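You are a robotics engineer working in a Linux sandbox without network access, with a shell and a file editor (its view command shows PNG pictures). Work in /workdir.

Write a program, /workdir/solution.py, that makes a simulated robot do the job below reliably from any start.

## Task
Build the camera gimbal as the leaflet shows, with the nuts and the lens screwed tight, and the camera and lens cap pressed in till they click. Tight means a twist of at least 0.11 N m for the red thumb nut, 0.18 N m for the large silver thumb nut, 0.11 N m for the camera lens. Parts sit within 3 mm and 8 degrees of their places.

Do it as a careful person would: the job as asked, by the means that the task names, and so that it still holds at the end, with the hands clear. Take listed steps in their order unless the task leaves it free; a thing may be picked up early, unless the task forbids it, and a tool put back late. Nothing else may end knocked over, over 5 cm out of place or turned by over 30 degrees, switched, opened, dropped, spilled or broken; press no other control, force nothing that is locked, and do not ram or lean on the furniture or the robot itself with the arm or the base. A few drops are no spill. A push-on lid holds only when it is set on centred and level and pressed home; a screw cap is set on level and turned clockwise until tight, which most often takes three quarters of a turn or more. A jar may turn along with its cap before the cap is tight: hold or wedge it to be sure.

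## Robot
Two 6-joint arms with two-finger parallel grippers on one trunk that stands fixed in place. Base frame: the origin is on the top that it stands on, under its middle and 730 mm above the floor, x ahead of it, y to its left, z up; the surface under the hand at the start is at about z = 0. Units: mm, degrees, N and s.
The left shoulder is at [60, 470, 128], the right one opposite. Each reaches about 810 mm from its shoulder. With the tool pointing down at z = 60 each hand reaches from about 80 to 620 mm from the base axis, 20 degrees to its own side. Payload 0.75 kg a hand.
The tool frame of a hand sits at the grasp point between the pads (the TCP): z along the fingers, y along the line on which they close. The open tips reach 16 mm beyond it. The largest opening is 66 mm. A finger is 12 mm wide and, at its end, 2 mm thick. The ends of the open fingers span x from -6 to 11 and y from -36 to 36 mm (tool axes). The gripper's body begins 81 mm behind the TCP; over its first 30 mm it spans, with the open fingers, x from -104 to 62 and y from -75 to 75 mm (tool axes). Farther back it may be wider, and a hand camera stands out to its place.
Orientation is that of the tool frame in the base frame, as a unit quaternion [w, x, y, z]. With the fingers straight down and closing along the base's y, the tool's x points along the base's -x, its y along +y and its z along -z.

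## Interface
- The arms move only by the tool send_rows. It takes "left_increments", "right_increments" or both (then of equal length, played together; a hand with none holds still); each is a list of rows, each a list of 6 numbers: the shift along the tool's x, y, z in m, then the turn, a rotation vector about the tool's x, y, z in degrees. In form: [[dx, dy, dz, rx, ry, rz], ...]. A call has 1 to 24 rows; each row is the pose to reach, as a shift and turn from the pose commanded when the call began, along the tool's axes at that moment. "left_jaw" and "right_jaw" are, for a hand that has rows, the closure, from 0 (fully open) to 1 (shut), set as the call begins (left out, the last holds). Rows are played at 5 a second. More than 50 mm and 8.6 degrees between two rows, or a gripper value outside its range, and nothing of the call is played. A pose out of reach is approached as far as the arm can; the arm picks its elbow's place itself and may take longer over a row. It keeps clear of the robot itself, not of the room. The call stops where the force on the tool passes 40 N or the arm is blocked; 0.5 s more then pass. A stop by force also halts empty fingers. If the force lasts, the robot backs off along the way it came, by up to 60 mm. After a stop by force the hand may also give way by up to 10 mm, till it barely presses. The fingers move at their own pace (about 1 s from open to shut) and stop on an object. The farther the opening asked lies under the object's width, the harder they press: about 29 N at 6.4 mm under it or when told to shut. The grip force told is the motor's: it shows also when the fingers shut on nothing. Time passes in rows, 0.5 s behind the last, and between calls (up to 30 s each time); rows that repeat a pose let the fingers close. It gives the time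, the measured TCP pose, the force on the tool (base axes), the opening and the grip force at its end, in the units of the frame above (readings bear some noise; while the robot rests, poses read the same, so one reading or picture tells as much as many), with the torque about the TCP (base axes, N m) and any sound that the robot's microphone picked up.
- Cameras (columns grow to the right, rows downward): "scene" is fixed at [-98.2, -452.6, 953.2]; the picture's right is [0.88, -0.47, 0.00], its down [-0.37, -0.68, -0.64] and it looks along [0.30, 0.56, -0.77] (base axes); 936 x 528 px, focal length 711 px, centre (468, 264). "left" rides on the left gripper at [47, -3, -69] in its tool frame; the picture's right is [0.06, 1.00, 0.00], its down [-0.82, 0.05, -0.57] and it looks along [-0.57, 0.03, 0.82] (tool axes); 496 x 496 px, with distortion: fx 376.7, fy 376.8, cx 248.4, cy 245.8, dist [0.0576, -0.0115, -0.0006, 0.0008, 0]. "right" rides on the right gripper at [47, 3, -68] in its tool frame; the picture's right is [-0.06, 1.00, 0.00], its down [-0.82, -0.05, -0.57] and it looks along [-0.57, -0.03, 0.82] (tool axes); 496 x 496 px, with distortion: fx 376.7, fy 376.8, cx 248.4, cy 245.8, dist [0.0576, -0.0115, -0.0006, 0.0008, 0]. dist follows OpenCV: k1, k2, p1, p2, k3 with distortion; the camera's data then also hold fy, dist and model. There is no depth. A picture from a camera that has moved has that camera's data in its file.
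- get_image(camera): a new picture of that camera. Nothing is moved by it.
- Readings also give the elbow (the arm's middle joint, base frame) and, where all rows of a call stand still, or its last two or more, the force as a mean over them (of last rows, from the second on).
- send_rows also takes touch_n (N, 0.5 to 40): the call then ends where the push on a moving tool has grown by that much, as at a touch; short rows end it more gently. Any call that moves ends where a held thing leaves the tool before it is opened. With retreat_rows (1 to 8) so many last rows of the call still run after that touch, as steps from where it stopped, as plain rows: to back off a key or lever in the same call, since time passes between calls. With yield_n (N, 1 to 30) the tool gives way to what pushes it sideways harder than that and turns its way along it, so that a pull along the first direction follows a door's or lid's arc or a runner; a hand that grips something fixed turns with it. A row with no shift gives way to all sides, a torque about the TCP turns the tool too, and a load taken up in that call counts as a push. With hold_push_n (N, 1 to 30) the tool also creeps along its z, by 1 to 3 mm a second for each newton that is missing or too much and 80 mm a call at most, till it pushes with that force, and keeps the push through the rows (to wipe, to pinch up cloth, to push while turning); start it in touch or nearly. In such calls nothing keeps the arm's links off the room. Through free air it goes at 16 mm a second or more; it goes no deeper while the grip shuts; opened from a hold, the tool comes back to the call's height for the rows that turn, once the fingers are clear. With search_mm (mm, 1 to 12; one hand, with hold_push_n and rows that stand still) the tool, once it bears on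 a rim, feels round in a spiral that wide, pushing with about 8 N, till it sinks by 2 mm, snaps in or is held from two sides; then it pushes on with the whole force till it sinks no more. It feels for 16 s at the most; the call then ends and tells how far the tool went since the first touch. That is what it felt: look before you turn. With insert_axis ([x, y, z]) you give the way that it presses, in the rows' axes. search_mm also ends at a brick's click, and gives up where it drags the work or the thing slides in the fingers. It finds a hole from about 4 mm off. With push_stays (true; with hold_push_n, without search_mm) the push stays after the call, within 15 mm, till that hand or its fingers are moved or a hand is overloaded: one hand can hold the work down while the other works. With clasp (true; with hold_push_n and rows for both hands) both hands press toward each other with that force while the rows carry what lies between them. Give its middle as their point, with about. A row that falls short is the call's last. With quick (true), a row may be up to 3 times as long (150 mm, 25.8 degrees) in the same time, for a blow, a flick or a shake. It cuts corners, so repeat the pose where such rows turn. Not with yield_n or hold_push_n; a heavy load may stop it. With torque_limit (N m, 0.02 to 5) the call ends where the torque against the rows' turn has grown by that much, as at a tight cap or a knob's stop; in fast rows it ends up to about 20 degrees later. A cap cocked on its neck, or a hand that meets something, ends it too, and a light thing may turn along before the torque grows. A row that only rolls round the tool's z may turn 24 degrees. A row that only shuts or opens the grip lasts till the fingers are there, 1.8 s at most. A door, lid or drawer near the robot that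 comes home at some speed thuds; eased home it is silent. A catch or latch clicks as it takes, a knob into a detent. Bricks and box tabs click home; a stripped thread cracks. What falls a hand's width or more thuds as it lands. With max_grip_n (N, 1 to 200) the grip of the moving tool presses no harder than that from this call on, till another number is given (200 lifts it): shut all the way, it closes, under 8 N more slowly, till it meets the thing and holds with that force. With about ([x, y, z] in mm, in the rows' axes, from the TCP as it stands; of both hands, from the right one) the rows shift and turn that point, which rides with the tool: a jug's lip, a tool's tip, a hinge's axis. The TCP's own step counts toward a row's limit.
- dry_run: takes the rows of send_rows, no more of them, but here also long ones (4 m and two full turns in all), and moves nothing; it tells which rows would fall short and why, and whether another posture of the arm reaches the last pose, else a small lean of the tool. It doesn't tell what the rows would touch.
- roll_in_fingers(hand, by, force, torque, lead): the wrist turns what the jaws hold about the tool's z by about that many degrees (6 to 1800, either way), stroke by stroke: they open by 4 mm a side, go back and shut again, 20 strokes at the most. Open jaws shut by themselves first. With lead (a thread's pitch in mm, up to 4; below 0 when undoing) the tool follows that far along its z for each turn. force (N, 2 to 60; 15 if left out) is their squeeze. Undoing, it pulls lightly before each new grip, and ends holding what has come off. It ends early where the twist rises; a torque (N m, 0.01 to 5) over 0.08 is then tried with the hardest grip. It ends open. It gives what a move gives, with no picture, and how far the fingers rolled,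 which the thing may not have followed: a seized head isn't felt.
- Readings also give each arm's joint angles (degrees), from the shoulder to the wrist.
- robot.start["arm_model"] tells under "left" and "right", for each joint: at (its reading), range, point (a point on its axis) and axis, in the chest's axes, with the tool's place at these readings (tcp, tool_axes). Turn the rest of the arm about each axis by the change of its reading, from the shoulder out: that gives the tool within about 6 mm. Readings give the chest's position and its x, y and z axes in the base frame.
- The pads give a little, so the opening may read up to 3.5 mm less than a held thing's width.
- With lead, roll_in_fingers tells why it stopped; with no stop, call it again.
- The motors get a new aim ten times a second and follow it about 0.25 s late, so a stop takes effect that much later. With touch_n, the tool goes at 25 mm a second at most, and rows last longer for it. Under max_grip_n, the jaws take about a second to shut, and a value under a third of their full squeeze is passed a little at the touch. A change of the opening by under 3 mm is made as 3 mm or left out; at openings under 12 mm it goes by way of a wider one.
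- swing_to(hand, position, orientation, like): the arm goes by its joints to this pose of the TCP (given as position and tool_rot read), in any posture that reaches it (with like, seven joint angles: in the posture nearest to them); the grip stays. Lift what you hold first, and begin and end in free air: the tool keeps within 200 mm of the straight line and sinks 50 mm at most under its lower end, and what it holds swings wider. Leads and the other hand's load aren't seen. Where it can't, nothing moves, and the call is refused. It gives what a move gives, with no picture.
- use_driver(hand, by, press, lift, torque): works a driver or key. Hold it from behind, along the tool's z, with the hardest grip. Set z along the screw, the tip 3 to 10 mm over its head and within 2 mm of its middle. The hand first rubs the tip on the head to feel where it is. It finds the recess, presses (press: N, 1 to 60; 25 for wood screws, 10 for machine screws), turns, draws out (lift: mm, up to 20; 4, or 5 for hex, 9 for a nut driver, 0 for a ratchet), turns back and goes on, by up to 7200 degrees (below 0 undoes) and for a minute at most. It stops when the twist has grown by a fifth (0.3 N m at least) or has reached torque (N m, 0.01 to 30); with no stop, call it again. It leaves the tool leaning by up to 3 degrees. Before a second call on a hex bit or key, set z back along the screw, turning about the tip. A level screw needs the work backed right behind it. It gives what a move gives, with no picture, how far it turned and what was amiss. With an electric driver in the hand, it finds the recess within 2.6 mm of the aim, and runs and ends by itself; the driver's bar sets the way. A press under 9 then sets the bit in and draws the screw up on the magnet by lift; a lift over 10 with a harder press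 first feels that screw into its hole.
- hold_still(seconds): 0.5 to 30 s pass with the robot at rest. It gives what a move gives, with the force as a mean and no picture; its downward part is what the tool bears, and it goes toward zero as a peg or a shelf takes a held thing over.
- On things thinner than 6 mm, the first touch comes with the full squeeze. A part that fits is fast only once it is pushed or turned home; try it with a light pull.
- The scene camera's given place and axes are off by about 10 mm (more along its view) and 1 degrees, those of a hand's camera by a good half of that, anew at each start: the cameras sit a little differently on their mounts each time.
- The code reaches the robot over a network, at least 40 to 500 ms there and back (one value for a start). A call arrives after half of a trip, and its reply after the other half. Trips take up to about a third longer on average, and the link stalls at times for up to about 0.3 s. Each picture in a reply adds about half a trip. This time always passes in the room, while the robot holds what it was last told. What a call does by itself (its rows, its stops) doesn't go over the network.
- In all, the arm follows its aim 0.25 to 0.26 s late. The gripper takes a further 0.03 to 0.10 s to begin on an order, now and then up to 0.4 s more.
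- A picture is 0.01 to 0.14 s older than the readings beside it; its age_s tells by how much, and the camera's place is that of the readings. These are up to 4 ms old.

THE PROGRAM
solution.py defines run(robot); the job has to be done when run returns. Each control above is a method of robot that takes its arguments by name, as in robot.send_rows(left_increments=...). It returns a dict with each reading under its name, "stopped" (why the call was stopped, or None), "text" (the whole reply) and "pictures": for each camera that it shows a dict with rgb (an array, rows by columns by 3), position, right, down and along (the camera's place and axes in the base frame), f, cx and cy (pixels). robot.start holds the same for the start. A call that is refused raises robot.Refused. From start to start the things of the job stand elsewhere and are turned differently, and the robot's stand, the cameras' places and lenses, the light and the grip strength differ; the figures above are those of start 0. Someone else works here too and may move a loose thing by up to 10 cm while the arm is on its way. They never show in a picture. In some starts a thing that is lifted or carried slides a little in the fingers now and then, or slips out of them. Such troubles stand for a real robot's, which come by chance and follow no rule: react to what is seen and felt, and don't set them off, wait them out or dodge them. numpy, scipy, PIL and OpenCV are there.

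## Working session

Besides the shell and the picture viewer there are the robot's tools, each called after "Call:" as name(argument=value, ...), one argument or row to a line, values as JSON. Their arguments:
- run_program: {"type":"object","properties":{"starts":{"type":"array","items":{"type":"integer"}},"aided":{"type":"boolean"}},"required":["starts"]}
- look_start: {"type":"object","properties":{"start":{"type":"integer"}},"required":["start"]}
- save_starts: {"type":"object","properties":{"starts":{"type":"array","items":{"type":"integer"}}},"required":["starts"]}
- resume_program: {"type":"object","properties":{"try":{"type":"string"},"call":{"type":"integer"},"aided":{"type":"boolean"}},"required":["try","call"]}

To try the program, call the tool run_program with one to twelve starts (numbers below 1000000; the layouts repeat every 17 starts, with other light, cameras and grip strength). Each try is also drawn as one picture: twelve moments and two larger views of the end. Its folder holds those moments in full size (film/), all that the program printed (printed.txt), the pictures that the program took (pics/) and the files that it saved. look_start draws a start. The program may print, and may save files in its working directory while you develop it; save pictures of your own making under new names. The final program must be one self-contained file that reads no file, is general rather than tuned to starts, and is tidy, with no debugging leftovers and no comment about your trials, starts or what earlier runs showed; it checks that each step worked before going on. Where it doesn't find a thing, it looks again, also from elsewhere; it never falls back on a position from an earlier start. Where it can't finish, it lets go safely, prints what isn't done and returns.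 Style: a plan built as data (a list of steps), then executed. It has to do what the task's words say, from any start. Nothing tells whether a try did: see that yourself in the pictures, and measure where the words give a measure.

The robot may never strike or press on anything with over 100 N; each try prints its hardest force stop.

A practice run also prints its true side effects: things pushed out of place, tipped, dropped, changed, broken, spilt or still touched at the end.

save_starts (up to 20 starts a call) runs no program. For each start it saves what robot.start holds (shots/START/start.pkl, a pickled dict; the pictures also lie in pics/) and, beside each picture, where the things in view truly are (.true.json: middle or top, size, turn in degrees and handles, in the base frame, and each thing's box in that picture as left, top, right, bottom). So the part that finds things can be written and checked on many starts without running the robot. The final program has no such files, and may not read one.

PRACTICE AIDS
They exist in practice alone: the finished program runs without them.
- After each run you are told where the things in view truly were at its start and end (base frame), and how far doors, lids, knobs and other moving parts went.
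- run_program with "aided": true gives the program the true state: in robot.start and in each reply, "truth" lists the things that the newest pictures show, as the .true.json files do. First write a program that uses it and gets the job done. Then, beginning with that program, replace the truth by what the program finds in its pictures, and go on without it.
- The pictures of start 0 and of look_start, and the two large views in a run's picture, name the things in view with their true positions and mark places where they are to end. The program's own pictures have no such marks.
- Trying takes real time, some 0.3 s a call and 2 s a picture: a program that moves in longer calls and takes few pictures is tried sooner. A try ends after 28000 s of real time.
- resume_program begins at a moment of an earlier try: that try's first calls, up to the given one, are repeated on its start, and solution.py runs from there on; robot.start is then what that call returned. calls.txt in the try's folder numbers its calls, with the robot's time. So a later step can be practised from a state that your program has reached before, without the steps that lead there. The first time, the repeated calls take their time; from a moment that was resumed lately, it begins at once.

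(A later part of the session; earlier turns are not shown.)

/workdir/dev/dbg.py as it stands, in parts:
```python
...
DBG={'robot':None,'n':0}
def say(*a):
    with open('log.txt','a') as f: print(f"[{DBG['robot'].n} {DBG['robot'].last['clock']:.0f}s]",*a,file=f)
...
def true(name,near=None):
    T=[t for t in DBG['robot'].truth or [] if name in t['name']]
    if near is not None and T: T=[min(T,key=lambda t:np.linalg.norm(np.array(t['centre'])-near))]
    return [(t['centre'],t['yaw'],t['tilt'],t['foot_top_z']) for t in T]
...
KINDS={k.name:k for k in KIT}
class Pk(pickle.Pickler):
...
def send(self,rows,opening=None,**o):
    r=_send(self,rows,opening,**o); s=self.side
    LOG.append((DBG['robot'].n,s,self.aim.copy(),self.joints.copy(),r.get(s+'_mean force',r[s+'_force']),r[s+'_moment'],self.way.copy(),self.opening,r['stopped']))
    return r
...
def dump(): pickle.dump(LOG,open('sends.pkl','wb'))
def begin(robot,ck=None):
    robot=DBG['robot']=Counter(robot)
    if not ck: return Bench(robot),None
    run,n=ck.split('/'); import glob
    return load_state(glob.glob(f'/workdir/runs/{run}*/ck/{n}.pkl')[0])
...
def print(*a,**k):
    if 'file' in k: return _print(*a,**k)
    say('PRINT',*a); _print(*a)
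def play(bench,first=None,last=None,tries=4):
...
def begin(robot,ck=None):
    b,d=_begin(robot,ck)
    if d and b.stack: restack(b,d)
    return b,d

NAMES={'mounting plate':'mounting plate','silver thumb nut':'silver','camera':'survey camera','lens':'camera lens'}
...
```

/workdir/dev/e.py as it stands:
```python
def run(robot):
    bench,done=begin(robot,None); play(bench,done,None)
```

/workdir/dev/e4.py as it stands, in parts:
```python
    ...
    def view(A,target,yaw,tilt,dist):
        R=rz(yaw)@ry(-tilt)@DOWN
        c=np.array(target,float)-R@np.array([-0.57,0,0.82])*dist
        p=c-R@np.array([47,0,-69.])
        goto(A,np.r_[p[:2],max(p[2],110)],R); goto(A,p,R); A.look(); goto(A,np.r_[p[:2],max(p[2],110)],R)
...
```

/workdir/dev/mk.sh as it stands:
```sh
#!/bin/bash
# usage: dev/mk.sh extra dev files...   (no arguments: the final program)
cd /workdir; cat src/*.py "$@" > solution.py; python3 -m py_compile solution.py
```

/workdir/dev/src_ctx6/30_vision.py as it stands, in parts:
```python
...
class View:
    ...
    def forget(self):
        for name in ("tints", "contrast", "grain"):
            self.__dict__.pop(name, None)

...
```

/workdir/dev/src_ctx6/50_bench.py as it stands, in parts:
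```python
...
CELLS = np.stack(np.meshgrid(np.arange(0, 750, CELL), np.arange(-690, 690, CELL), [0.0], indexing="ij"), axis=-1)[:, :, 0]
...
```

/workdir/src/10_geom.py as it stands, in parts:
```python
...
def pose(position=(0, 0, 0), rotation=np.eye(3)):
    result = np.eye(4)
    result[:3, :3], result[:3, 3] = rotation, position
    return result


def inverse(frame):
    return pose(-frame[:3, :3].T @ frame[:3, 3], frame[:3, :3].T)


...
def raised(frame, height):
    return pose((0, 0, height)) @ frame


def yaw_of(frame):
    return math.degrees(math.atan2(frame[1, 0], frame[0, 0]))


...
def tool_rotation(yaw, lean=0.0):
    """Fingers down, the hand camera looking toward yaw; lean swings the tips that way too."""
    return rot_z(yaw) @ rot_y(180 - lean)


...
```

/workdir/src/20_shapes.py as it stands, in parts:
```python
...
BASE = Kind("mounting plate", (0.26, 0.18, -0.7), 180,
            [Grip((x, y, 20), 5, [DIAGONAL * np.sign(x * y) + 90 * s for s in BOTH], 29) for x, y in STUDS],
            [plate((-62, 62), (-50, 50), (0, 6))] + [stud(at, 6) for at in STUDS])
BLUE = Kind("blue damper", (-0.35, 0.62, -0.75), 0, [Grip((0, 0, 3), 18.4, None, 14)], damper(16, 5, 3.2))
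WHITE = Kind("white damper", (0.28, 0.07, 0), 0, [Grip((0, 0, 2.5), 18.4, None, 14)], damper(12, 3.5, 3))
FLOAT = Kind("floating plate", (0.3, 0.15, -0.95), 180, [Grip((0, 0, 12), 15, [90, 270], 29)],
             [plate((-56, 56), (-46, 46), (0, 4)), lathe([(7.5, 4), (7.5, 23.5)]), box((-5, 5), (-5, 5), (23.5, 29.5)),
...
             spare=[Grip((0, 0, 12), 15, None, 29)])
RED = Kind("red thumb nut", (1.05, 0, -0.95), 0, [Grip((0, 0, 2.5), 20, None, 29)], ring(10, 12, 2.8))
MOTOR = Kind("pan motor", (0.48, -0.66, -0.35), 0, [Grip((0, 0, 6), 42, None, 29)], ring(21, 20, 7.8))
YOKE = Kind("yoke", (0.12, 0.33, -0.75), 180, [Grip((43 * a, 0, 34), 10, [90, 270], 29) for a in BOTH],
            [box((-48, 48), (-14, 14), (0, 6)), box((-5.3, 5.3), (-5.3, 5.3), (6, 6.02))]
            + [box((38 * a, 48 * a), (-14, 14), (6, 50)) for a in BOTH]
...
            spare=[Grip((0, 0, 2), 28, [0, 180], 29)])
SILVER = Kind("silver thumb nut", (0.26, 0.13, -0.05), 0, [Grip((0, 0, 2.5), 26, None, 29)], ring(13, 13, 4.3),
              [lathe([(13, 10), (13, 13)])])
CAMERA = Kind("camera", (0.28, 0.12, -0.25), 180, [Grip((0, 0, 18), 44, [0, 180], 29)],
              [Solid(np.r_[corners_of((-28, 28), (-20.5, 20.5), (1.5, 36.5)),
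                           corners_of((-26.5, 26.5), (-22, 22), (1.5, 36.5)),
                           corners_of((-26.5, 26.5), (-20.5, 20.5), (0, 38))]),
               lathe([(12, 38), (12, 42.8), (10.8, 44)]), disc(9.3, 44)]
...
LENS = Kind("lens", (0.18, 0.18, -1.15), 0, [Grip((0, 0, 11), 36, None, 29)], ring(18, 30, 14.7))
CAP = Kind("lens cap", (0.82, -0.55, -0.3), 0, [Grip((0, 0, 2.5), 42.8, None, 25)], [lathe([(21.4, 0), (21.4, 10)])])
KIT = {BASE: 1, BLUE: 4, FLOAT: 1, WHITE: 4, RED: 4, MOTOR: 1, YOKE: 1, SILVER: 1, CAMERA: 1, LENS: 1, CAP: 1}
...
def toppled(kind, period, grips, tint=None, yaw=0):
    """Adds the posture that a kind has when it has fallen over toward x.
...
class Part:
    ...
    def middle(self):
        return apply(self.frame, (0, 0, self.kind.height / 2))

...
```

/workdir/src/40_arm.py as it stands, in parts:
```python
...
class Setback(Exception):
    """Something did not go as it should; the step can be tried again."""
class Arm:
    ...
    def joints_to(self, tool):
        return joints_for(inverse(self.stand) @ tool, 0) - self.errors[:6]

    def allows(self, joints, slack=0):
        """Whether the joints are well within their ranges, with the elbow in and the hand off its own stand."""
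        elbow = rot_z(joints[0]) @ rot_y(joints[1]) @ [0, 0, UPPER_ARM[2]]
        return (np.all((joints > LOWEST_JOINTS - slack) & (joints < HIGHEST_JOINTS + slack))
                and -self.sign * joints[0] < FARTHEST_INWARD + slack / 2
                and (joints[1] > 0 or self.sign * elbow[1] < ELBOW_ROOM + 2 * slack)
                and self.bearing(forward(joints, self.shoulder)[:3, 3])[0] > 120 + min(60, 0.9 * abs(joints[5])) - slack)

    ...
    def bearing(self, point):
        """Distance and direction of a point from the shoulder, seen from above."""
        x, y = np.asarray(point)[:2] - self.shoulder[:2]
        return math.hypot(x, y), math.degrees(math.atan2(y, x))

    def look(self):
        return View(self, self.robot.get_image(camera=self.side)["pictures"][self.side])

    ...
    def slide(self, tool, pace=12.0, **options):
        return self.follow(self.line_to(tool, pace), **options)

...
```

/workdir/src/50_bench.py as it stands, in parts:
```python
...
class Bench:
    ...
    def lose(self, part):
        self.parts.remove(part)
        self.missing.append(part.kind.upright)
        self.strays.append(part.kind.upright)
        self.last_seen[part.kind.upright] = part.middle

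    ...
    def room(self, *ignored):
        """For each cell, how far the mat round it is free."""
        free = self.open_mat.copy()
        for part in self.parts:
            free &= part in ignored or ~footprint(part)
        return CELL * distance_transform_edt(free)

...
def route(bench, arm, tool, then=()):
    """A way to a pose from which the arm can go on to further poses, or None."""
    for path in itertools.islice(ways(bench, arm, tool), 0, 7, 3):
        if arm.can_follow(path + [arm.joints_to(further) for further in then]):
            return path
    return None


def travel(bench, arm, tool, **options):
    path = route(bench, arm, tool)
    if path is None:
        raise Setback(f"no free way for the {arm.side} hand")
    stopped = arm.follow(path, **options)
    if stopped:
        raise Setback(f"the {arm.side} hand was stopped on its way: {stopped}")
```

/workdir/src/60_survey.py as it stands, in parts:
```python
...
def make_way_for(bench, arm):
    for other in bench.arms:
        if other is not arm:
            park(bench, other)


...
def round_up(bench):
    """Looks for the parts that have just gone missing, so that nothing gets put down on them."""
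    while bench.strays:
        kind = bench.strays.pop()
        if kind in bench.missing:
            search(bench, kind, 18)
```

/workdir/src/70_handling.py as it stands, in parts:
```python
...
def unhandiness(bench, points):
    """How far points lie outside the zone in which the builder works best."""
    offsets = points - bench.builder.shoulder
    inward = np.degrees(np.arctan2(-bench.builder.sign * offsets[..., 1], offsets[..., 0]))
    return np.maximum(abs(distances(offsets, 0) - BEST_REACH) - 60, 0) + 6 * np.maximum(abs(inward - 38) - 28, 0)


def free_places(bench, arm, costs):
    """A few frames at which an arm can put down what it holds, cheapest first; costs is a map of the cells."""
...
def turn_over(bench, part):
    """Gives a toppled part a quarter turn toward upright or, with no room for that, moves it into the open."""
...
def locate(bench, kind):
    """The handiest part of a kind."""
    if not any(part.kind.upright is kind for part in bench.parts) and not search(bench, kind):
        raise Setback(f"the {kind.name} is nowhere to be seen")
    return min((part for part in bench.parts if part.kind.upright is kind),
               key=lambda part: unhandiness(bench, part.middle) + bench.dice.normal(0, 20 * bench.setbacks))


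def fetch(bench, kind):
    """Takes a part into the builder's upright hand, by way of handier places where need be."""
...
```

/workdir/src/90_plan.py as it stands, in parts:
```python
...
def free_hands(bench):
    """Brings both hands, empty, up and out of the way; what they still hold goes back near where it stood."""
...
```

```bash
cd /workdir; cat >> dev/dbg.py <<'E'
def keep(view,tag):
    os.makedirs('views',exist_ok=True); v=copy.copy(view); v.forget(); v.__dict__.pop('bare',None); a=copy.copy(view.arm); a.held=a.grip=None; v.arm=a
    with open(f"views/{DBG['robot'].n:04d}.pkl",'wb') as f: Pk(f).dump((v,DBG['robot'].truth,tag,[(p.kind.upright.name,p.kind.upright.postures.index(p.kind),p.frame) for p in DBG['bench'].parts] if 'bench' in DBG else []))
def pname(k): return k.name+('/%d'%k.upright.postures.index(k) if k is not k.upright and k in k.upright.postures else '')
_take=take_stock
def take_stock(bench,views,seen):
    n=len(bench.parts); _take(bench,views,seen)
    if len(views)==1:
        keep(views[0],'search')
        for p in bench.parts[n:]: say('  found',pname(p.kind),p.middle.round(),'yaw %.0f'%yaw_of(p.frame),'true',true(NAMES.get(p.kind.name,p.kind.name),p.middle))
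POSTURES={pname(p):p for k in KIT for p in k.postures}
KINDS.update(POSTURES)
def _pid(s,o):
    if o is DBG['robot']: return 'robot'
    if o is BASE.grips: return 'grips'
    if isinstance(o,Kind) and KINDS.get(pname(o)) is o: return pname(o)
    if isinstance(o,type) and o.__name__ in globals() and o.__module__==__name__: return 'class '+o.__name__
Pk.persistent_id=_pid
START=int(os.getcwd().split('start')[-1]) if 'start' in os.getcwd() else -1
E
cat > dev/e20.py <<'E'
def peek(bench,point,tag,rolls=(0,80)):
    arm=min(bench.arms,key=lambda a:a.bearing(point)[0]); make_way_for(bench,arm)
    for r,h in zip(rolls,(170,70)):
        tool=pose([point[0],point[1],h],tool_rotation(arm.bearing(point)[1]+r))
        if arm.allows(arm.joints_to(tool)) and route(bench,arm,tool):
            travel(bench,arm,tool,opening=66); keep(arm.look(),tag)
def guard(bench,f,*a):
    for bench.setbacks in range(3):
        try:
            if bench.setbacks: free_hands(bench); round_up(bench)
            return f(bench,*a)
        except (Setback,DBG['robot'].Refused) as e: print(f.__name__,e)
def right(bench,kind):
    for p in [p for p in bench.parts if p.kind.upright is kind and p.kind is not kind]:
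        for _ in range(5):
            if p.kind is not kind: turn_over(bench,p); say(' turned to',pname(p.kind),p.middle.round(),true(NAMES.get(kind.name,kind.name),p.middle))
def drop(bench,kind,h):
    fetch(bench,kind); arm=bench.builder; part=arm.held
    frame=next(free_places(bench,arm,unhandiness(bench,CELLS)/3-2*bench.room(part)),None)
    if frame is None: raise Setback('no place')
    travel(bench,arm,raised(frame@inverse(arm.hold),h)@pose((0,-30,0)))
    arm.held=None; arm.send([[0,20,0,0,0,0],[0,45,0,0,0,0],[0,60,0,0,0,0],[0,60,0,0,0,0]],arm.opening+8); part.frame=frame
    arm.slide(raised(arm.tool,40)); bench.lose(part); peek(bench,frame[:3,3],'drop '+kind.name)
    say(' DROPPED',kind.name,h,frame[:2,3],true(NAMES.get(kind.name,kind.name),frame[:3,3]))
    round_up(bench)
def flip(bench,kind,times):
    part=locate(bench,kind); n=len(kind.postures)
    side=toppled(kind,360,[kind.postures[1].grips[0]._replace(yaws=[0])]); part.kind=toppled(side,0,kind.grips); part.kind.solids=kind.solids; del kind.postures[n:]
    for i in range(times):
        k=part.kind
        while part.kind is k:
            turn_over(bench,part)
        peek(bench,part.middle,'flip %d %s'%(i+1,kind.name)); say(' FLIPPED',i+1,kind.name,part.middle.round(),true(NAMES.get(kind.name,kind.name),part.middle))
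    bench.lose(part); round_up(bench)
def run(robot):
    bench,done=begin(robot,None); DBG['bench']=bench; play(bench,None,'find the parts')
    try:
        if START in (13,14):
            for i,k in enumerate([BLUE,WHITE,RED,BLUE,WHITE,RED,MOTOR,SILVER,LENS,CAP,YOKE,CAMERA,FLOAT]):
                guard(bench,drop,k,75 if (i+START)%2 else 45); guard(bench,right,k)
        else:
            for k,t in ([(BLUE,1),(RED,2),(MOTOR,2),(CAP,2)] if START==15 else [(WHITE,1),(SILVER,2),(LENS,2),(RED,1)]):
                try: flip(bench,k,t)
                except Setback as e: print('flip',e); guard(bench,lambda b:(free_hands(b),round_up(b)))
                guard(bench,right,k)
    except Exception: print(traceback.format_exc()[-700:])
    dump()
E
dev/mk.sh dev/dbg.py dev/e20.py
```

```text
(no output)
```

Call:
run_program(
  starts=[13,14,15,16],
  aided=true,
)

```text
start 13: the program ran to its end; ended at 1166 s after 769 calls; force stops 0; side effects: none; picture: runs/043_start13/film.png
truly, at the start (base frame, mm): gimbal mounting plate middle [376.0, 136.0, 24.0], turned -99.0 degrees; tall blue damper middle [509.0, 167.0, 8.0], turned -159.0 degrees; short white damper middle [243.0, 99.0, 6.0], turned -46.0 degrees; tall blue damper middle [428.0, -49.0, 8.0], turned 91.0 degrees; short white damper middle [376.0, 242.0, 6.0], turned -149.0 degrees; tall blue damper middle [105.0, 242.0, 8.0], turned -121.0 degrees; short white damper middle [467.0, 140.0, 6.0], turned -159.0 degrees; tall blue damper middle [318.0, 342.0, 8.0], turned 152.0 degrees; short white damper middle [240.0, 354.0, 6.0], turned -140.0 degrees; floating plate middle [462.0, 280.0, 20.0], turned -90.0 degrees; gimbal yoke middle [296.0, -72.0, 33.0], turned 57.0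 degrees; red thumb nut middle [186.0, 127.0, 6.0], turned 135.0 degrees; red thumb nut middle [193.0, 57.0, 6.0], turned -41.0 degrees; red thumb nut middle [341.0, 24.0, 6.0], turned -54.0 degrees; red thumb nut middle [159.0, 309.0, 6.0], turned 48.0 degrees; large silver thumb nut middle [438.0, 11.0, 7.0], turned 119.0 degrees
truly, at the end (base frame, mm): gimbal mounting plate middle [376.0, 136.0, 24.0], turned -99.0 degrees; tall blue damper middle [509.0, 167.0, 8.0], turned -159.0 degrees; short white damper middle [472.0, 485.0, 6.0], turned 33.0 degrees; short white damper middle [573.0, 448.0, 6.0], turned -98.0 degrees; tall blue damper middle [105.0, 242.0, 8.0], turned -121.0 degrees; tall blue damper middle [354.0, 447.0, 8.0], turned 171.0 degrees; short white damper middle [240.0, 354.0, 6.0], turned -140.0 degrees; floating plate middle [448.0, 303.0, 20.0], turned -100.0 degrees; pan motor middle [255.0, 221.0, 10.0], turned 17.0 degrees; gimbal yoke middle [230.0, -57.0, 33.0], turned 41.0 degrees; red thumb nut middle [186.0, 175.0, 6.0], turned 132.0 degrees; red thumb nut middle [193.0, 57.0, 6.0], turned -41.0 degrees; red thumb nut middle [341.0, 24.0, 6.0], turned -54.0 degrees; red thumb nut middle [159.0, 309.0, 6.0], turned 48.0 degrees; large silver thumb nut middle [325.0, 318.0, 7.0], turned 142.0 degrees; survey camera middle [283.0, 495.0, 22.0], turned -180.0 degrees
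drop the pan motor could not be lifted

start 14: the program ran to its end; ended at 1574 s after 1036 calls; force stops 0; side effects: none; picture: runs/043_start14/film.png
truly, at the start (base frame, mm): gimbal mounting plate middle [397.0, -38.0, 24.0], turned 66.0 degrees; tall blue damper middle [167.0, 234.0, 8.0], turned 136.0 degrees; short white damper middle [288.0, -87.0, 6.0], turned 127.0 degrees; tall blue damper middle [508.0, 73.0, 8.0], turned 35.0 degrees; short white damper middle [162.0, 285.0, 6.0], turned 59.0 degrees; tall blue damper middle [266.0, 356.0, 8.0], turned 43.0 degrees; short white damper middle [260.0, 86.0, 6.0], turned 25.0 degrees; tall blue damper middle [536.0, 306.0, 8.0], turned 95.0 degrees; short white damper middle [301.0, -36.0, 6.0], turned -90.0 degrees; floating plate middle [433.0, 177.0, 20.0], turned 88.0 degrees; pan motor middle [456.0, -242.0, 10.0], turned 94.0 degrees; gimbal yoke middle [377.0, 81.0, 33.0], turned -2.0 degrees; red thumb nut middle [285.0, 129.0, 6.0], turned 130.0 degrees; red thumb nut middle [501.0, 14.0, 6.0], turned -166.0 degrees; red thumb nut middle [352.0, 236.0, 6.0], turned -152.0 degrees; red thumb nut middle [73.0, 137.0, 6.0], turned 9.0 degrees
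truly, at the end (base frame, mm): gimbal mounting plate middle [397.0, -38.0, 24.0], turned 66.0 degrees; tall blue damper middle [412.0, 421.0, 8.0], turned -174.0 degrees; short white damper middle [288.0, -87.0, 6.0], turned 127.0 degrees; tall blue damper middle [508.0, 73.0, 8.0], turned 35.0 degrees; short white damper middle [363.0, 325.0, 6.0], turned -15.0 degrees; tall blue damper middle [266.0, 356.0, 8.0], turned 43.0 degrees; short white damper middle [589.0, 414.0, 6.0], turned 76.0 degrees; tall blue damper middle [536.0, 306.0, 8.0], turned 95.0 degrees; short white damper middle [301.0, -36.0, 6.0], turned -90.0 degrees; floating plate middle [395.0, 145.0, 20.0], turned 60.0 degrees; pan motor middle [264.0, 259.0, 10.0], turned -118.0 degrees; gimbal yoke middle [490.0, 449.0, 33.0], turned 80.0 degrees; red thumb nut middle [285.0, 129.0, 6.0], turned 130.0 degrees; red thumb nut middle [501.0, 14.0, 6.0], turned -166.0 degrees; red thumb nut middle [130.0, 197.0, 6.0], turned -135.0 degrees; red thumb nut middle [73.0, 137.0, 6.0], turned 9.0 degrees
drop no free way for the left hand
drop no free way for the left hand
right the pan motor is not where it was
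drop no free way for the left hand
drop no free way for the left hand
drop no free way for the left hand
right the lens is not where it was
right the lens cap is not where it was
right the lens cap is not where it was

start 15: the program ran to its end; ended at 329 s after 194 calls; force stops 0; side effects: none; picture: runs/043_start15/film.png
truly, at the start (base frame, mm): gimbal mounting plate middle [128.0, 267.0, 24.0], turned -92.0 degrees; tall blue damper middle [451.0, 131.0, 8.0], turned 7.0 degrees; short white damper middle [301.0, 140.0, 6.0], turned 20.0 degrees; tall blue damper middle [128.0, 22.0, 8.0], turned -112.0 degrees; short white damper middle [436.0, 54.0, 6.0], turned -77.0 degrees; tall blue damper middle [102.0, 85.0, 8.0], turned 17.0 degrees; short white damper middle [414.0, 216.0, 6.0], turned 147.0 degrees; tall blue damper middle [172.0, 394.0, 8.0], turned -27.0 degrees; short white damper middle [320.0, 451.0, 6.0], turned -120.0 degrees; floating plate middle [439.0, 357.0, 20.0], turned -52.0 degrees; pan motor middle [354.0, -135.0, 10.0], turned -127.0 degrees; gimbal yoke middle [115.0, -132.0, 33.0], turned -84.0 degrees; red thumb nut middle [502.0, 162.0, 6.0], turned 44.0 degrees; red thumb nut middle [322.0, 78.0, 6.0], turned 20.0 degrees; red thumb nut middle [402.0, 116.0, 6.0], turned 58.0 degrees; red thumb nut middle [180.0, -24.0, 6.0], turned 20.0 degrees
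truly, at the end (base frame, mm): gimbal mounting plate middle [128.0, 267.0, 24.0], turned -92.0 degrees; tall blue damper middle [451.0, 131.0, 8.0], turned 7.0 degrees; short white damper middle [301.0, 140.0, 6.0], turned 20.0 degrees; tall blue damper middle [128.0, 22.0, 8.0], turned -112.0 degrees; short white damper middle [436.0, 54.0, 6.0], turned -77.0 degrees; tall blue damper middle [301.0, 270.0, 9.0], turned -30.0 degrees; short white damper middle [414.0, 216.0, 6.0], turned 147.0 degrees; tall blue damper middle [172.0, 394.0, 8.0], turned -27.0 degrees; short white damper middle [320.0, 451.0, 6.0], turned -120.0 degrees; floating plate middle [439.0, 357.0, 20.0], turned -52.0 degrees; pan motor middle [354.0, -135.0, 10.0], turned -127.0 degrees; gimbal yoke middle [115.0, -132.0, 33.0], turned -84.0 degrees; red thumb nut middle [502.0, 162.0, 6.0], turned 44.0 degrees; red thumb nut middle [322.0, 78.0, 6.0], turned 20.0 degrees; red thumb nut middle [402.0, 116.0, 6.0], turned 58.0 degrees; red thumb nut middle [180.0, -24.0, 6.0], turned 20.0 degrees
^^^^^^^^^^^^^^^^^^^^^^^^^^^^^^^^^^^^^^^^^^^^^^^
  File "solution.py", line 1935, in peek
    travel(bench,arm,tool,opening=66); keep(arm.look(),tag)
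                                       ~~~~^^^^^^^^^^^^^^^^
  File "solution.py", line 1913, in keep
    with open(f"views/{DBG['robot'].n:04d}.pkl",'wb') as f: Pk(f).dump((v,DBG['robot'].truth,tag,[(p.kind.upright.name,p.kind.upright.postures.index(p.kind),p.frame) for p in DBG['bench'].parts] if 'bench' in DBG else []))
                                                                                                                       ~~~~~~~~~~~~~~~~~~~~~~~~~~~~~^^^^^^^^
ValueError: <<run_path>.Kind object at 0x7fc9b292fc70> is not in list

start 16: the program ran to its end; ended at 305 s after 178 calls; force stops 0; side effects: none; picture: runs/043_start16/film.png
truly, at the start (base frame, mm): gimbal mounting plate middle [339.0, 41.0, 24.0], turned -106.0 degrees; tall blue damper middle [147.0, -6.0, 8.0], turned 16.0 degrees; short white damper middle [287.0, 267.0, 6.0], turned -33.0 degrees; tall blue damper middle [278.0, -70.0, 8.0], turned -68.0 degrees; short white damper middle [123.0, 87.0, 6.0], turned 161.0 degrees; tall blue damper middle [295.0, 366.0, 8.0], turned 3.0 degrees; short white damper middle [181.0, 126.0, 6.0], turned -116.0 degrees; tall blue damper middle [205.0, 86.0, 8.0], turned -163.0 degrees; short white damper middle [347.0, 288.0, 6.0], turned -42.0 degrees; floating plate middle [458.0, 235.0, 20.0], turned -92.0 degrees; pan motor middle [317.0, -217.0, 10.0], turned 153.0 degrees; gimbal yoke middle [413.0, -173.0, 33.0], turned 151.0 degrees; red thumb nut middle [262.0, 186.0, 6.0], turned 157.0 degrees; red thumb nut middle [221.0, 266.0, 6.0], turned 147.0 degrees; red thumb nut middle [447.0, 17.0, 6.0], turned 54.0 degrees; red thumb nut middle [359.0, 150.0, 6.0], turned -64.0 degrees
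truly, at the end (base frame, mm): gimbal mounting plate middle [339.0, 41.0, 24.0], turned -106.0 degrees; tall blue damper middle [147.0, -6.0, 8.0], turned 16.0 degrees; short white damper middle [287.0, 267.0, 6.0], turned -33.0 degrees; tall blue damper middle [278.0, -70.0, 8.0], turned -68.0 degrees; short white damper middle [123.0, 87.0, 6.0], turned 161.0 degrees; tall blue damper middle [295.0, 366.0, 8.0], turned 3.0 degrees; short white damper middle [181.0, 126.0, 6.0], turned -116.0 degrees; tall blue damper middle [205.0, 86.0, 8.0], turned -163.0 degrees; short white damper middle [454.0, 368.0, 9.0], turned 131.0 degrees; floating plate middle [458.0, 235.0, 20.0], turned -92.0 degrees; pan motor middle [317.0, -217.0, 10.0], turned 153.0 degrees; gimbal yoke middle [413.0, -173.0, 33.0], turned 151.0 degrees; red thumb nut middle [229.0, 135.0, 6.0], turned 160.0 degrees; red thumb nut middle [221.0, 266.0, 6.0], turned 147.0 degrees; red thumb nut middle [447.0, 17.0, 6.0], turned 54.0 degrees; red thumb nut middle [359.0, 150.0, 6.0], turned -64.0 degrees
^^^^^^^^^^^^^^^^^^^^^^^^^^^^^^^^^^^^^^^^^^^^^^^
  File "solution.py", line 1935, in peek
    travel(bench,arm,tool,opening=66); keep(arm.look(),tag)
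                                       ~~~~^^^^^^^^^^^^^^^^
  File "solution.py", line 1913, in keep
    with open(f"views/{DBG['robot'].n:04d}.pkl",'wb') as f: Pk(f).dump((v,DBG['robot'].truth,tag,[(p.kind.upright.name,p.kind.upright.postures.index(p.kind),p.frame) for p in DBG['bench'].parts] if 'bench' in DBG else []))
                                                                                                                       ~~~~~~~~~~~~~~~~~~~~~~~~~~~~~^^^^^^^^
ValueError: <<run_path>.Kind object at 0x7f349aa4bc70> is not in list
```

```bash
cd /workdir && ls && ls runs | tail -20 && wc -l src/*.py && cat dev/mk.sh dev/go.sh dev/lg.sh
```

```text
__pycache__
dev
pics
runs
shots
solution.py
src
start0
view
038_start0
039_start0
040_start0
041_start0
042_start1
042_start10
042_start11
042_start12
042_start2
042_start3
042_start4
042_start5
042_start6
042_start7
042_start8
042_start9
043_start13
043_start14
043_start15
043_start16
   16 src/00_head.py
  114 src/10_geom.py
  217 src/20_shapes.py
  217 src/30_vision.py
  232 src/40_arm.py
  161 src/50_bench.py
  263 src/60_survey.py
  264 src/70_handling.py
  211 src/80_mounting.py
   83 src/90_plan.py
 1778 total
#!/bin/bash
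# usage: dev/mk.sh extra dev files...   (no arguments: the final program)
cd /workdir; cat src/*.py "$@" > solution.py; python3 -m py_compile solution.py
#!/bin/bash
# usage: dev/go.sh CK|- LAST|-   : dev build that plays from a checkpoint to a step
cd /workdir
ck=None; [ "$1" != "-" ] && ck="'$1'"
last=None; [ -n "$2" ] && [ "$2" != "-" ] && last="'$2'"
cat > dev/e.py <<F
def run(robot):
    bench,done=begin(robot,$ck); play(bench,done,$last)
F
dev/mk.sh dev/dbg.py dev/e.py
#!/bin/bash
# usage: dev/lg.sh RUN [tail lines] [extra grep -v pattern]
cd /workdir; f=$(ls -d runs/$1*/log.txt | head -1)
cut -c1-170 $f | grep -v "fit spot\|  dry \|settle [1-5] \|CHECKPOINT" | awk '/STEP/{t=($0~/tighten/)} !(t&&/find_axis/)' | grep -v "${3:-zzzz}" | sed 's/stopped in row/row/; s/; the commanded.*//; s/  */ /g' | tail -${2:-60}
```

```bash
cd /workdir && cat src/00_head.py src/10_geom.py src/20_shapes.py
```

```text
"""Builds the camera gimbal of the leaflet."""

import contextlib
import copy
import itertools
import math
from collections import namedtuple
from functools import cached_property

import cv2
import numpy as np
from scipy.ndimage import binary_erosion, binary_opening, distance_transform_edt, gaussian_filter1d
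from scipy.optimize import least_squares
from scipy.spatial import ConvexHull
from scipy.spatial.transform import Rotation

# ---------------------------------------------------------------- geometry
# Millimetres and degrees throughout; a pose is a 4x4 matrix.

def turn(vector):
    """Rotation matrix of a rotation vector."""
    return cv2.Rodrigues(np.radians(np.asarray(vector, float)))[0]


def turn_vector(rotation):
    return Rotation.from_matrix(rotation).as_rotvec(degrees=True)


def rot_y(angle):
    c, s = math.cos(math.radians(angle)), math.sin(math.radians(angle))
    return np.array([[c, 0, s], [0, 1, 0], [-s, 0, c]])


def rot_z(angle):
    c, s = math.cos(math.radians(angle)), math.sin(math.radians(angle))
    return np.array([[c, -s, 0], [s, c, 0], [0, 0, 1]])


def pose(position=(0, 0, 0), rotation=np.eye(3)):
    result = np.eye(4)
    result[:3, :3], result[:3, 3] = rotation, position
    return result


def inverse(frame):
    return pose(-frame[:3, :3].T @ frame[:3, 3], frame[:3, :3].T)


def apply(frame, points):
    return np.asarray(points, float) @ frame[:3, :3].T + frame[:3, 3]


def nudge(step):
    """Pose of a shift followed by a rotation vector."""
    return pose(step[:3], turn(step[3:]))


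def difference(a, b):
    """The step that leads from pose a to pose b, along a's axes."""
    between = inverse(a) @ b
    return np.r_[between[:3, 3], turn_vector(between[:3, :3])]


def unwound(steps):
    """The same steps, with turns that go on smoothly beyond half a turn."""
    last = np.zeros(3)
    for step in steps:
        turns = step[3:], step[3:] * (1 - 360 / max(np.linalg.norm(step[3:]), 1))
        last = min(turns, key=lambda each: np.linalg.norm(each - last))
        yield np.r_[step[:3], last]


def raised(frame, height):
    return pose((0, 0, height)) @ frame


def yaw_of(frame):
    return math.degrees(math.atan2(frame[1, 0], frame[0, 0]))


def standing(frame, level=0.0):
    return pose((*frame[:2, 3], level), rot_z(yaw_of(frame)))


def distances(points, centre):
    """How far points lie from a centre, seen from above."""
    return np.linalg.norm((points - centre)[..., :2], axis=-1)


def nearest_rotation(matrix):
    u, _, v = np.linalg.svd(matrix)
    return u @ v


def tool_rotation(yaw, lean=0.0):
    """Fingers down, the hand camera looking toward yaw; lean swings the tips that way too."""
    return rot_z(yaw) @ rot_y(180 - lean)


# ---------------------------------------------------------------- kinematics

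UPPER_ARM = np.array([60.0, 0.0, 300.0])
FOREARM = 300.0
HAND = 199.8


def forward(joints, shoulder):
    upper = rot_z(joints[0]) @ rot_y(joints[1])
    fore = upper @ rot_y(joints[2])
    tool = fore @ rot_z(joints[3]) @ rot_y(joints[4]) @ rot_z(joints[5])
    return pose(shoulder + upper @ UPPER_ARM + FOREARM * fore[:, 2] + HAND * tool[:, 2], tool)


def wrist_of(tool):
    return tool[:3, 3] - HAND * tool[:3, 2]


def joints_for(tool, shoulder):
    """Elbow-up joint angles of a tool pose; a stretched arm where it is out of reach."""
    wrist = wrist_of(tool) - shoulder
    span, upper = np.linalg.norm(wrist), np.linalg.norm(UPPER_ARM)
    crank = math.atan2(UPPER_ARM[0], UPPER_ARM[2])
    at_shoulder = math.acos(min(1.0, (upper**2 + span**2 - FOREARM**2) / (2 * upper * span)))
    at_elbow = math.acos(max(-1.0, (upper**2 + FOREARM**2 - span**2) / (2 * upper * FOREARM)))
    arm = np.degrees([math.atan2(wrist[1], wrist[0]),
                      math.atan2(math.hypot(*wrist[:2]), wrist[2]) - at_shoulder - crank,
                      math.pi - at_elbow + crank])
    rest = (rot_z(arm[0]) @ rot_y(arm[1] + arm[2])).T @ tool[:3, :3]
    return np.r_[arm, np.degrees([math.atan2(rest[1, 2], rest[0, 2]), math.acos(min(1.0, rest[2, 2])),
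                                  math.atan2(rest[2, 1], -rest[2, 0])])]


# ---------------------------------------------------------------- shapes

BOTH = (1, -1)


class Solid:
    """A convex body: its corners, its face planes and samples along its edges."""

    def __init__(self, corners, spacing=2.0):
        hull = ConvexHull(corners)
        self.corners = corners[hull.vertices]
        self.planes = np.unique(hull.equations.round(6), axis=0)
        face, k = np.nonzero(hull.neighbors > np.arange(len(hull.neighbors))[:, None])
        sides = np.stack([hull.equations[face], hull.equations[hull.neighbors[face, k]]], axis=1)
        bend = (sides[:, 0, :3] * sides[:, 1, :3]).sum(axis=1)
        start = corners[hull.simplices[face, (k + 1) % 3]]
        along = corners[hull.simplices[face, (k + 2) % 3]] - start
        length = np.linalg.norm(along, axis=1)
        counts = np.maximum(1, np.round(length / spacing)).astype(int) * ((bend < 0.9999) & (length > 0.3))
        edge = np.repeat(np.arange(len(counts)), counts)
        share = np.concatenate([(np.arange(n) + 0.5) / n for n in counts if n])
        self.samples = start[edge] + share[:, None] * along[edge]
        self.tangents = along[edge] / length[edge, None]
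        self.sides, self.sharp = sides[edge], bend[edge] < 0.6

    def moved(self, frame):
        other, back = copy.copy(self), inverse(frame)
        other.corners, other.samples = apply(frame, self.corners), apply(frame, self.samples)
        other.tangents = self.tangents @ frame[:3, :3].T
        other.planes, other.sides = self.planes @ back, self.sides @ back
        return other

    def outline(self, eye):
        """Which edge samples lie on the silhouette or on a crease that faces the eye."""
        front = self.sides[..., :3] @ eye + self.sides[..., 3] > 0
        return (front[:, 0] != front[:, 1]) | (front[:, 0] & self.sharp)

    def distance(self, points):
        """How far points lie outside, at least."""
        return (points @ self.planes[:, :3].T + self.planes[:, 3]).max(axis=1)

    def hides(self, points, eye, margin):
        near = points @ self.planes[:, :3].T + self.planes[:, 3] - margin
        far = self.planes[:, :3] @ eye + self.planes[:, 3] - margin
        with np.errstate(divide="ignore", invalid="ignore"):
            crossing = near / (near - far)
        enters = np.where(far < near, crossing, 0).max(axis=1).clip(0, None)
        return enters < np.where(far > near, crossing, 1).min(axis=1).clip(None, 1)


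def moved(solids, frame):
    return [solid.moved(frame) for solid in solids]


def corners_of(x, y, z):
    return np.array(list(itertools.product(x, y, z)), float)


def box(x, y, z):
    return Solid(corners_of(x, y, z))


def plate(x, y, z):
    """A box so thin that its creases can't be told from its silhouette."""
    solid = box(x, y, z)
    solid.sharp[:] = False
    return solid


def lathe(profile, at=(0, 0), facets=32):
    """A round body from its (radius, height) profile."""
    angles = np.arange(facets) * 2 * np.pi / facets
    return Solid(np.array([(at[0] + radius * math.cos(a), at[1] + radius * math.sin(a), z)
                           for radius, z in profile for a in angles]))


def disc(radius, z, at=(0, 0)):
    """A hole or a glass, as it shows in a top face."""
    return lathe([(radius, z), (radius, z + 0.02)], at, 20)


def ring(radius, height, bore):
    return [lathe([(radius, 0), (radius, height)]), disc(bore, height), disc(bore, -0.02)]


def damper(height, belt, bore):
    return [lathe([(7.55, 0), (9.2, belt), (9.2, height - belt), (7.55, height)]),
            disc(bore, height), disc(bore, -0.02)]


# Where the fingertips take a part: their middle, the width between them and the hand's
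# yaws (None: any), all in the part's frame, and the squeeze in N.
Grip = namedtuple("Grip", "tips width yaws force")


class Kind:
    """A kind of part, standing on its foot at the origin.

    tint is its mean colour against the mat's, period the turn about z after which it looks the
    same (0: round), and face what of it stands out from the mat, if the rest is a mirror. It can
    be fitted when held by one of its grips; the spare ones serve only to move it.
    """

    def __init__(self, name, tint, period, grips, solids, face=None, spare=()):
        self.name, self.tint, self.period, self.grips, self.solids = name, tint, period, grips, solids
        self.face, self.spare = face or solids, list(spare)
        self.upright, self.postures = self, [self]
        self.hull = Solid(np.concatenate([solid.corners for solid in solids]))
        self.height, self.radius = self.hull.corners[:, 2].max(), np.hypot(*self.hull.corners[:, :2].T).max()
        points = np.concatenate([solid.samples for solid in solids])
        self.cloud = points[np.unique(np.round(points / 4), axis=0, return_index=True)[1]]


STUDS = [(46 * a, 36 * b) for a in BOTH for b in BOTH]
DIAGONAL = math.degrees(math.atan2(36, 46))


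def stud(at, foot):
    return lathe([(2.5, foot), (2.5, 46.4), (2, 47)], at, 12)


BASE = Kind("mounting plate", (0.26, 0.18, -0.7), 180,
            [Grip((x, y, 20), 5, [DIAGONAL * np.sign(x * y) + 90 * s for s in BOTH], 29) for x, y in STUDS],
            [plate((-62, 62), (-50, 50), (0, 6))] + [stud(at, 6) for at in STUDS])
BLUE = Kind("blue damper", (-0.35, 0.62, -0.75), 0, [Grip((0, 0, 3), 18.4, None, 14)], damper(16, 5, 3.2))
WHITE = Kind("white damper", (0.28, 0.07, 0), 0, [Grip((0, 0, 2.5), 18.4, None, 14)], damper(12, 3.5, 3))
FLOAT = Kind("floating plate", (0.3, 0.15, -0.95), 180, [Grip((0, 0, 12), 15, [90, 270], 29)],
             [plate((-56, 56), (-46, 46), (0, 4)), lathe([(7.5, 4), (7.5, 23.5)]), box((-5, 5), (-5, 5), (23.5, 29.5)),
              lathe([(4, 29.5), (4, 39), (3, 40)], facets=16)] + [disc(3.1, 4, at) for at in STUDS],
             spare=[Grip((0, 0, 12), 15, None, 29)])
RED = Kind("red thumb nut", (1.05, 0, -0.95), 0, [Grip((0, 0, 2.5), 20, None, 29)], ring(10, 12, 2.8))
MOTOR = Kind("pan motor", (0.48, -0.66, -0.35), 0, [Grip((0, 0, 6), 42, None, 29)], ring(21, 20, 7.8))
YOKE = Kind("yoke", (0.12, 0.33, -0.75), 180, [Grip((43 * a, 0, 34), 10, [90, 270], 29) for a in BOTH],
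            [box((-48, 48), (-14, 14), (0, 6)), box((-5.3, 5.3), (-5.3, 5.3), (6, 6.02))]
            + [box((38 * a, 48 * a), (-14, 14), (6, 50)) for a in BOTH]
            + [box((38 * a, 48 * a), (8.5 * b, 14 * b), (50, 66)) for a in BOTH for b in BOTH],
            spare=[Grip((0, 0, 2), 28, [0, 180], 29)])
SILVER = Kind("silver thumb nut", (0.26, 0.13, -0.05), 0, [Grip((0, 0, 2.5), 26, None, 29)], ring(13, 13, 4.3),
              [lathe([(13, 10), (13, 13)])])
CAMERA = Kind("camera", (0.28, 0.12, -0.25), 180, [Grip((0, 0, 18), 44, [0, 180], 29)],
              [Solid(np.r_[corners_of((-28, 28), (-20.5, 20.5), (1.5, 36.5)),
                           corners_of((-26.5, 26.5), (-22, 22), (1.5, 36.5)),
                           corners_of((-26.5, 26.5), (-20.5, 20.5), (0, 38))]),
               lathe([(12, 38), (12, 42.8), (10.8, 44)]), disc(9.3, 44)]
              + [box((28 * a, 48 * a), (-8, 8), (20, 36)) for a in BOTH],
              spare=[Grip((0, 0, 39.5), 24, None, 29)])
LENS = Kind("lens", (0.18, 0.18, -1.15), 0, [Grip((0, 0, 11), 36, None, 29)], ring(18, 30, 14.7))
CAP = Kind("lens cap", (0.82, -0.55, -0.3), 0, [Grip((0, 0, 2.5), 42.8, None, 25)], [lathe([(21.4, 0), (21.4, 10)])])
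KIT = {BASE: 1, BLUE: 4, FLOAT: 1, WHITE: 4, RED: 4, MOTOR: 1, YOKE: 1, SILVER: 1, CAMERA: 1, LENS: 1, CAP: 1}

TURNING_LEAN = 42


def laid_down(kind, rotation):
    """The pose in which a part that is turned so rests on the table at the origin."""
    corners = kind.hull.corners @ rotation.T
    return pose(-(corners.min(axis=0) + corners.max(axis=0) * [1, 1, 0]) / [2, 2, 1], rotation)


def toppled(kind, period, grips, tint=None, yaw=0):
    """Adds the posture that a kind has when it has fallen over toward x.

    The hand undoes that fall by changing its lean; tumble is the frame that then gets put on the table.
    """
    rotation = rot_y(90) @ rot_z(yaw)
    spare = [grip._replace(yaws=[180]) for grip in grips if period == 360]
    other = Kind(kind.name, tint or kind.tint, period, grips, moved(kind.solids, laid_down(kind, rotation)), spare=spare)
    other.upright, other.righted = kind.upright, kind
    other.tumble = inverse(laid_down(other, rotation.T @ rot_y(90 - 2 * TURNING_LEAN)))
    kind.upright.postures.append(other)
    return other


def on_its_side(kind, period):
    grip = kind.grips[0]
    return toppled(kind, period, [grip._replace(tips=(0, 0, kind.radius - 4.5), yaws=list(range(0, 360, period)))])


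for reversible in (BLUE, WHITE, RED, SILVER):
    on_its_side(reversible, 180)
for one_way in (MOTOR, LENS, CAP):
    toppled(on_its_side(one_way, 360), 0, one_way.grips)
toppled(YOKE, 360, [Grip((-5, 43 * a, 9.5), 10, [0], 29) for a in BOTH], yaw=90)

# The hand, in the tool frame.
TIPS = np.array([3.1, 0.0, 16.1])
FULL_OPENING = 66.0
FINGER = np.array([[-1.8, 0, 16.1], [8.1, 0, 16.1], [8.1, 1.7, 16.1], [-1.8, 1.7, 16.1],
                   [-33.4, 8.7, -70], [25, 8.7, -70], [25, 40, -70], [-33.4, 40, -70]])
FINGERS = [Solid(FINGER * [1, side, 1]) for side in BOTH]
FINGER_EDGES = np.array([[[-18.7, 4.65, -30], [-1.8, 0, 16.1]], [[-1.8, 0, 16.1], [8.1, 0, 16.1]],
                         [[8.1, 1.7, 16.1], [14.2, 15.6, -15]]])
HOUSING = [box((-104, 62), (-75, 75), (-200, -81)), box((28, 75), (-26, 26), (-110, -55))]


def fingers(opening):
    return [finger.moved(pose((0, side * opening / 2, 0))) for finger, side in zip(FINGERS, BOTH)]


class Part:
    """A part and where it is."""

    def __init__(self, kind, frame):
        self.kind, self.frame = kind, frame

    @property
    def middle(self):
        return apply(self.frame, (0, 0, self.kind.height / 2))

    def solids(self):
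        return moved(self.kind.solids, self.frame)

    def overlaps(self, other):
        return any(a.kind.hull.distance(apply(inverse(a.frame), [b.middle * [1, 1, 0.2]]))[0] < 3
                   for a, b in ((self, other), (other, self)))
```

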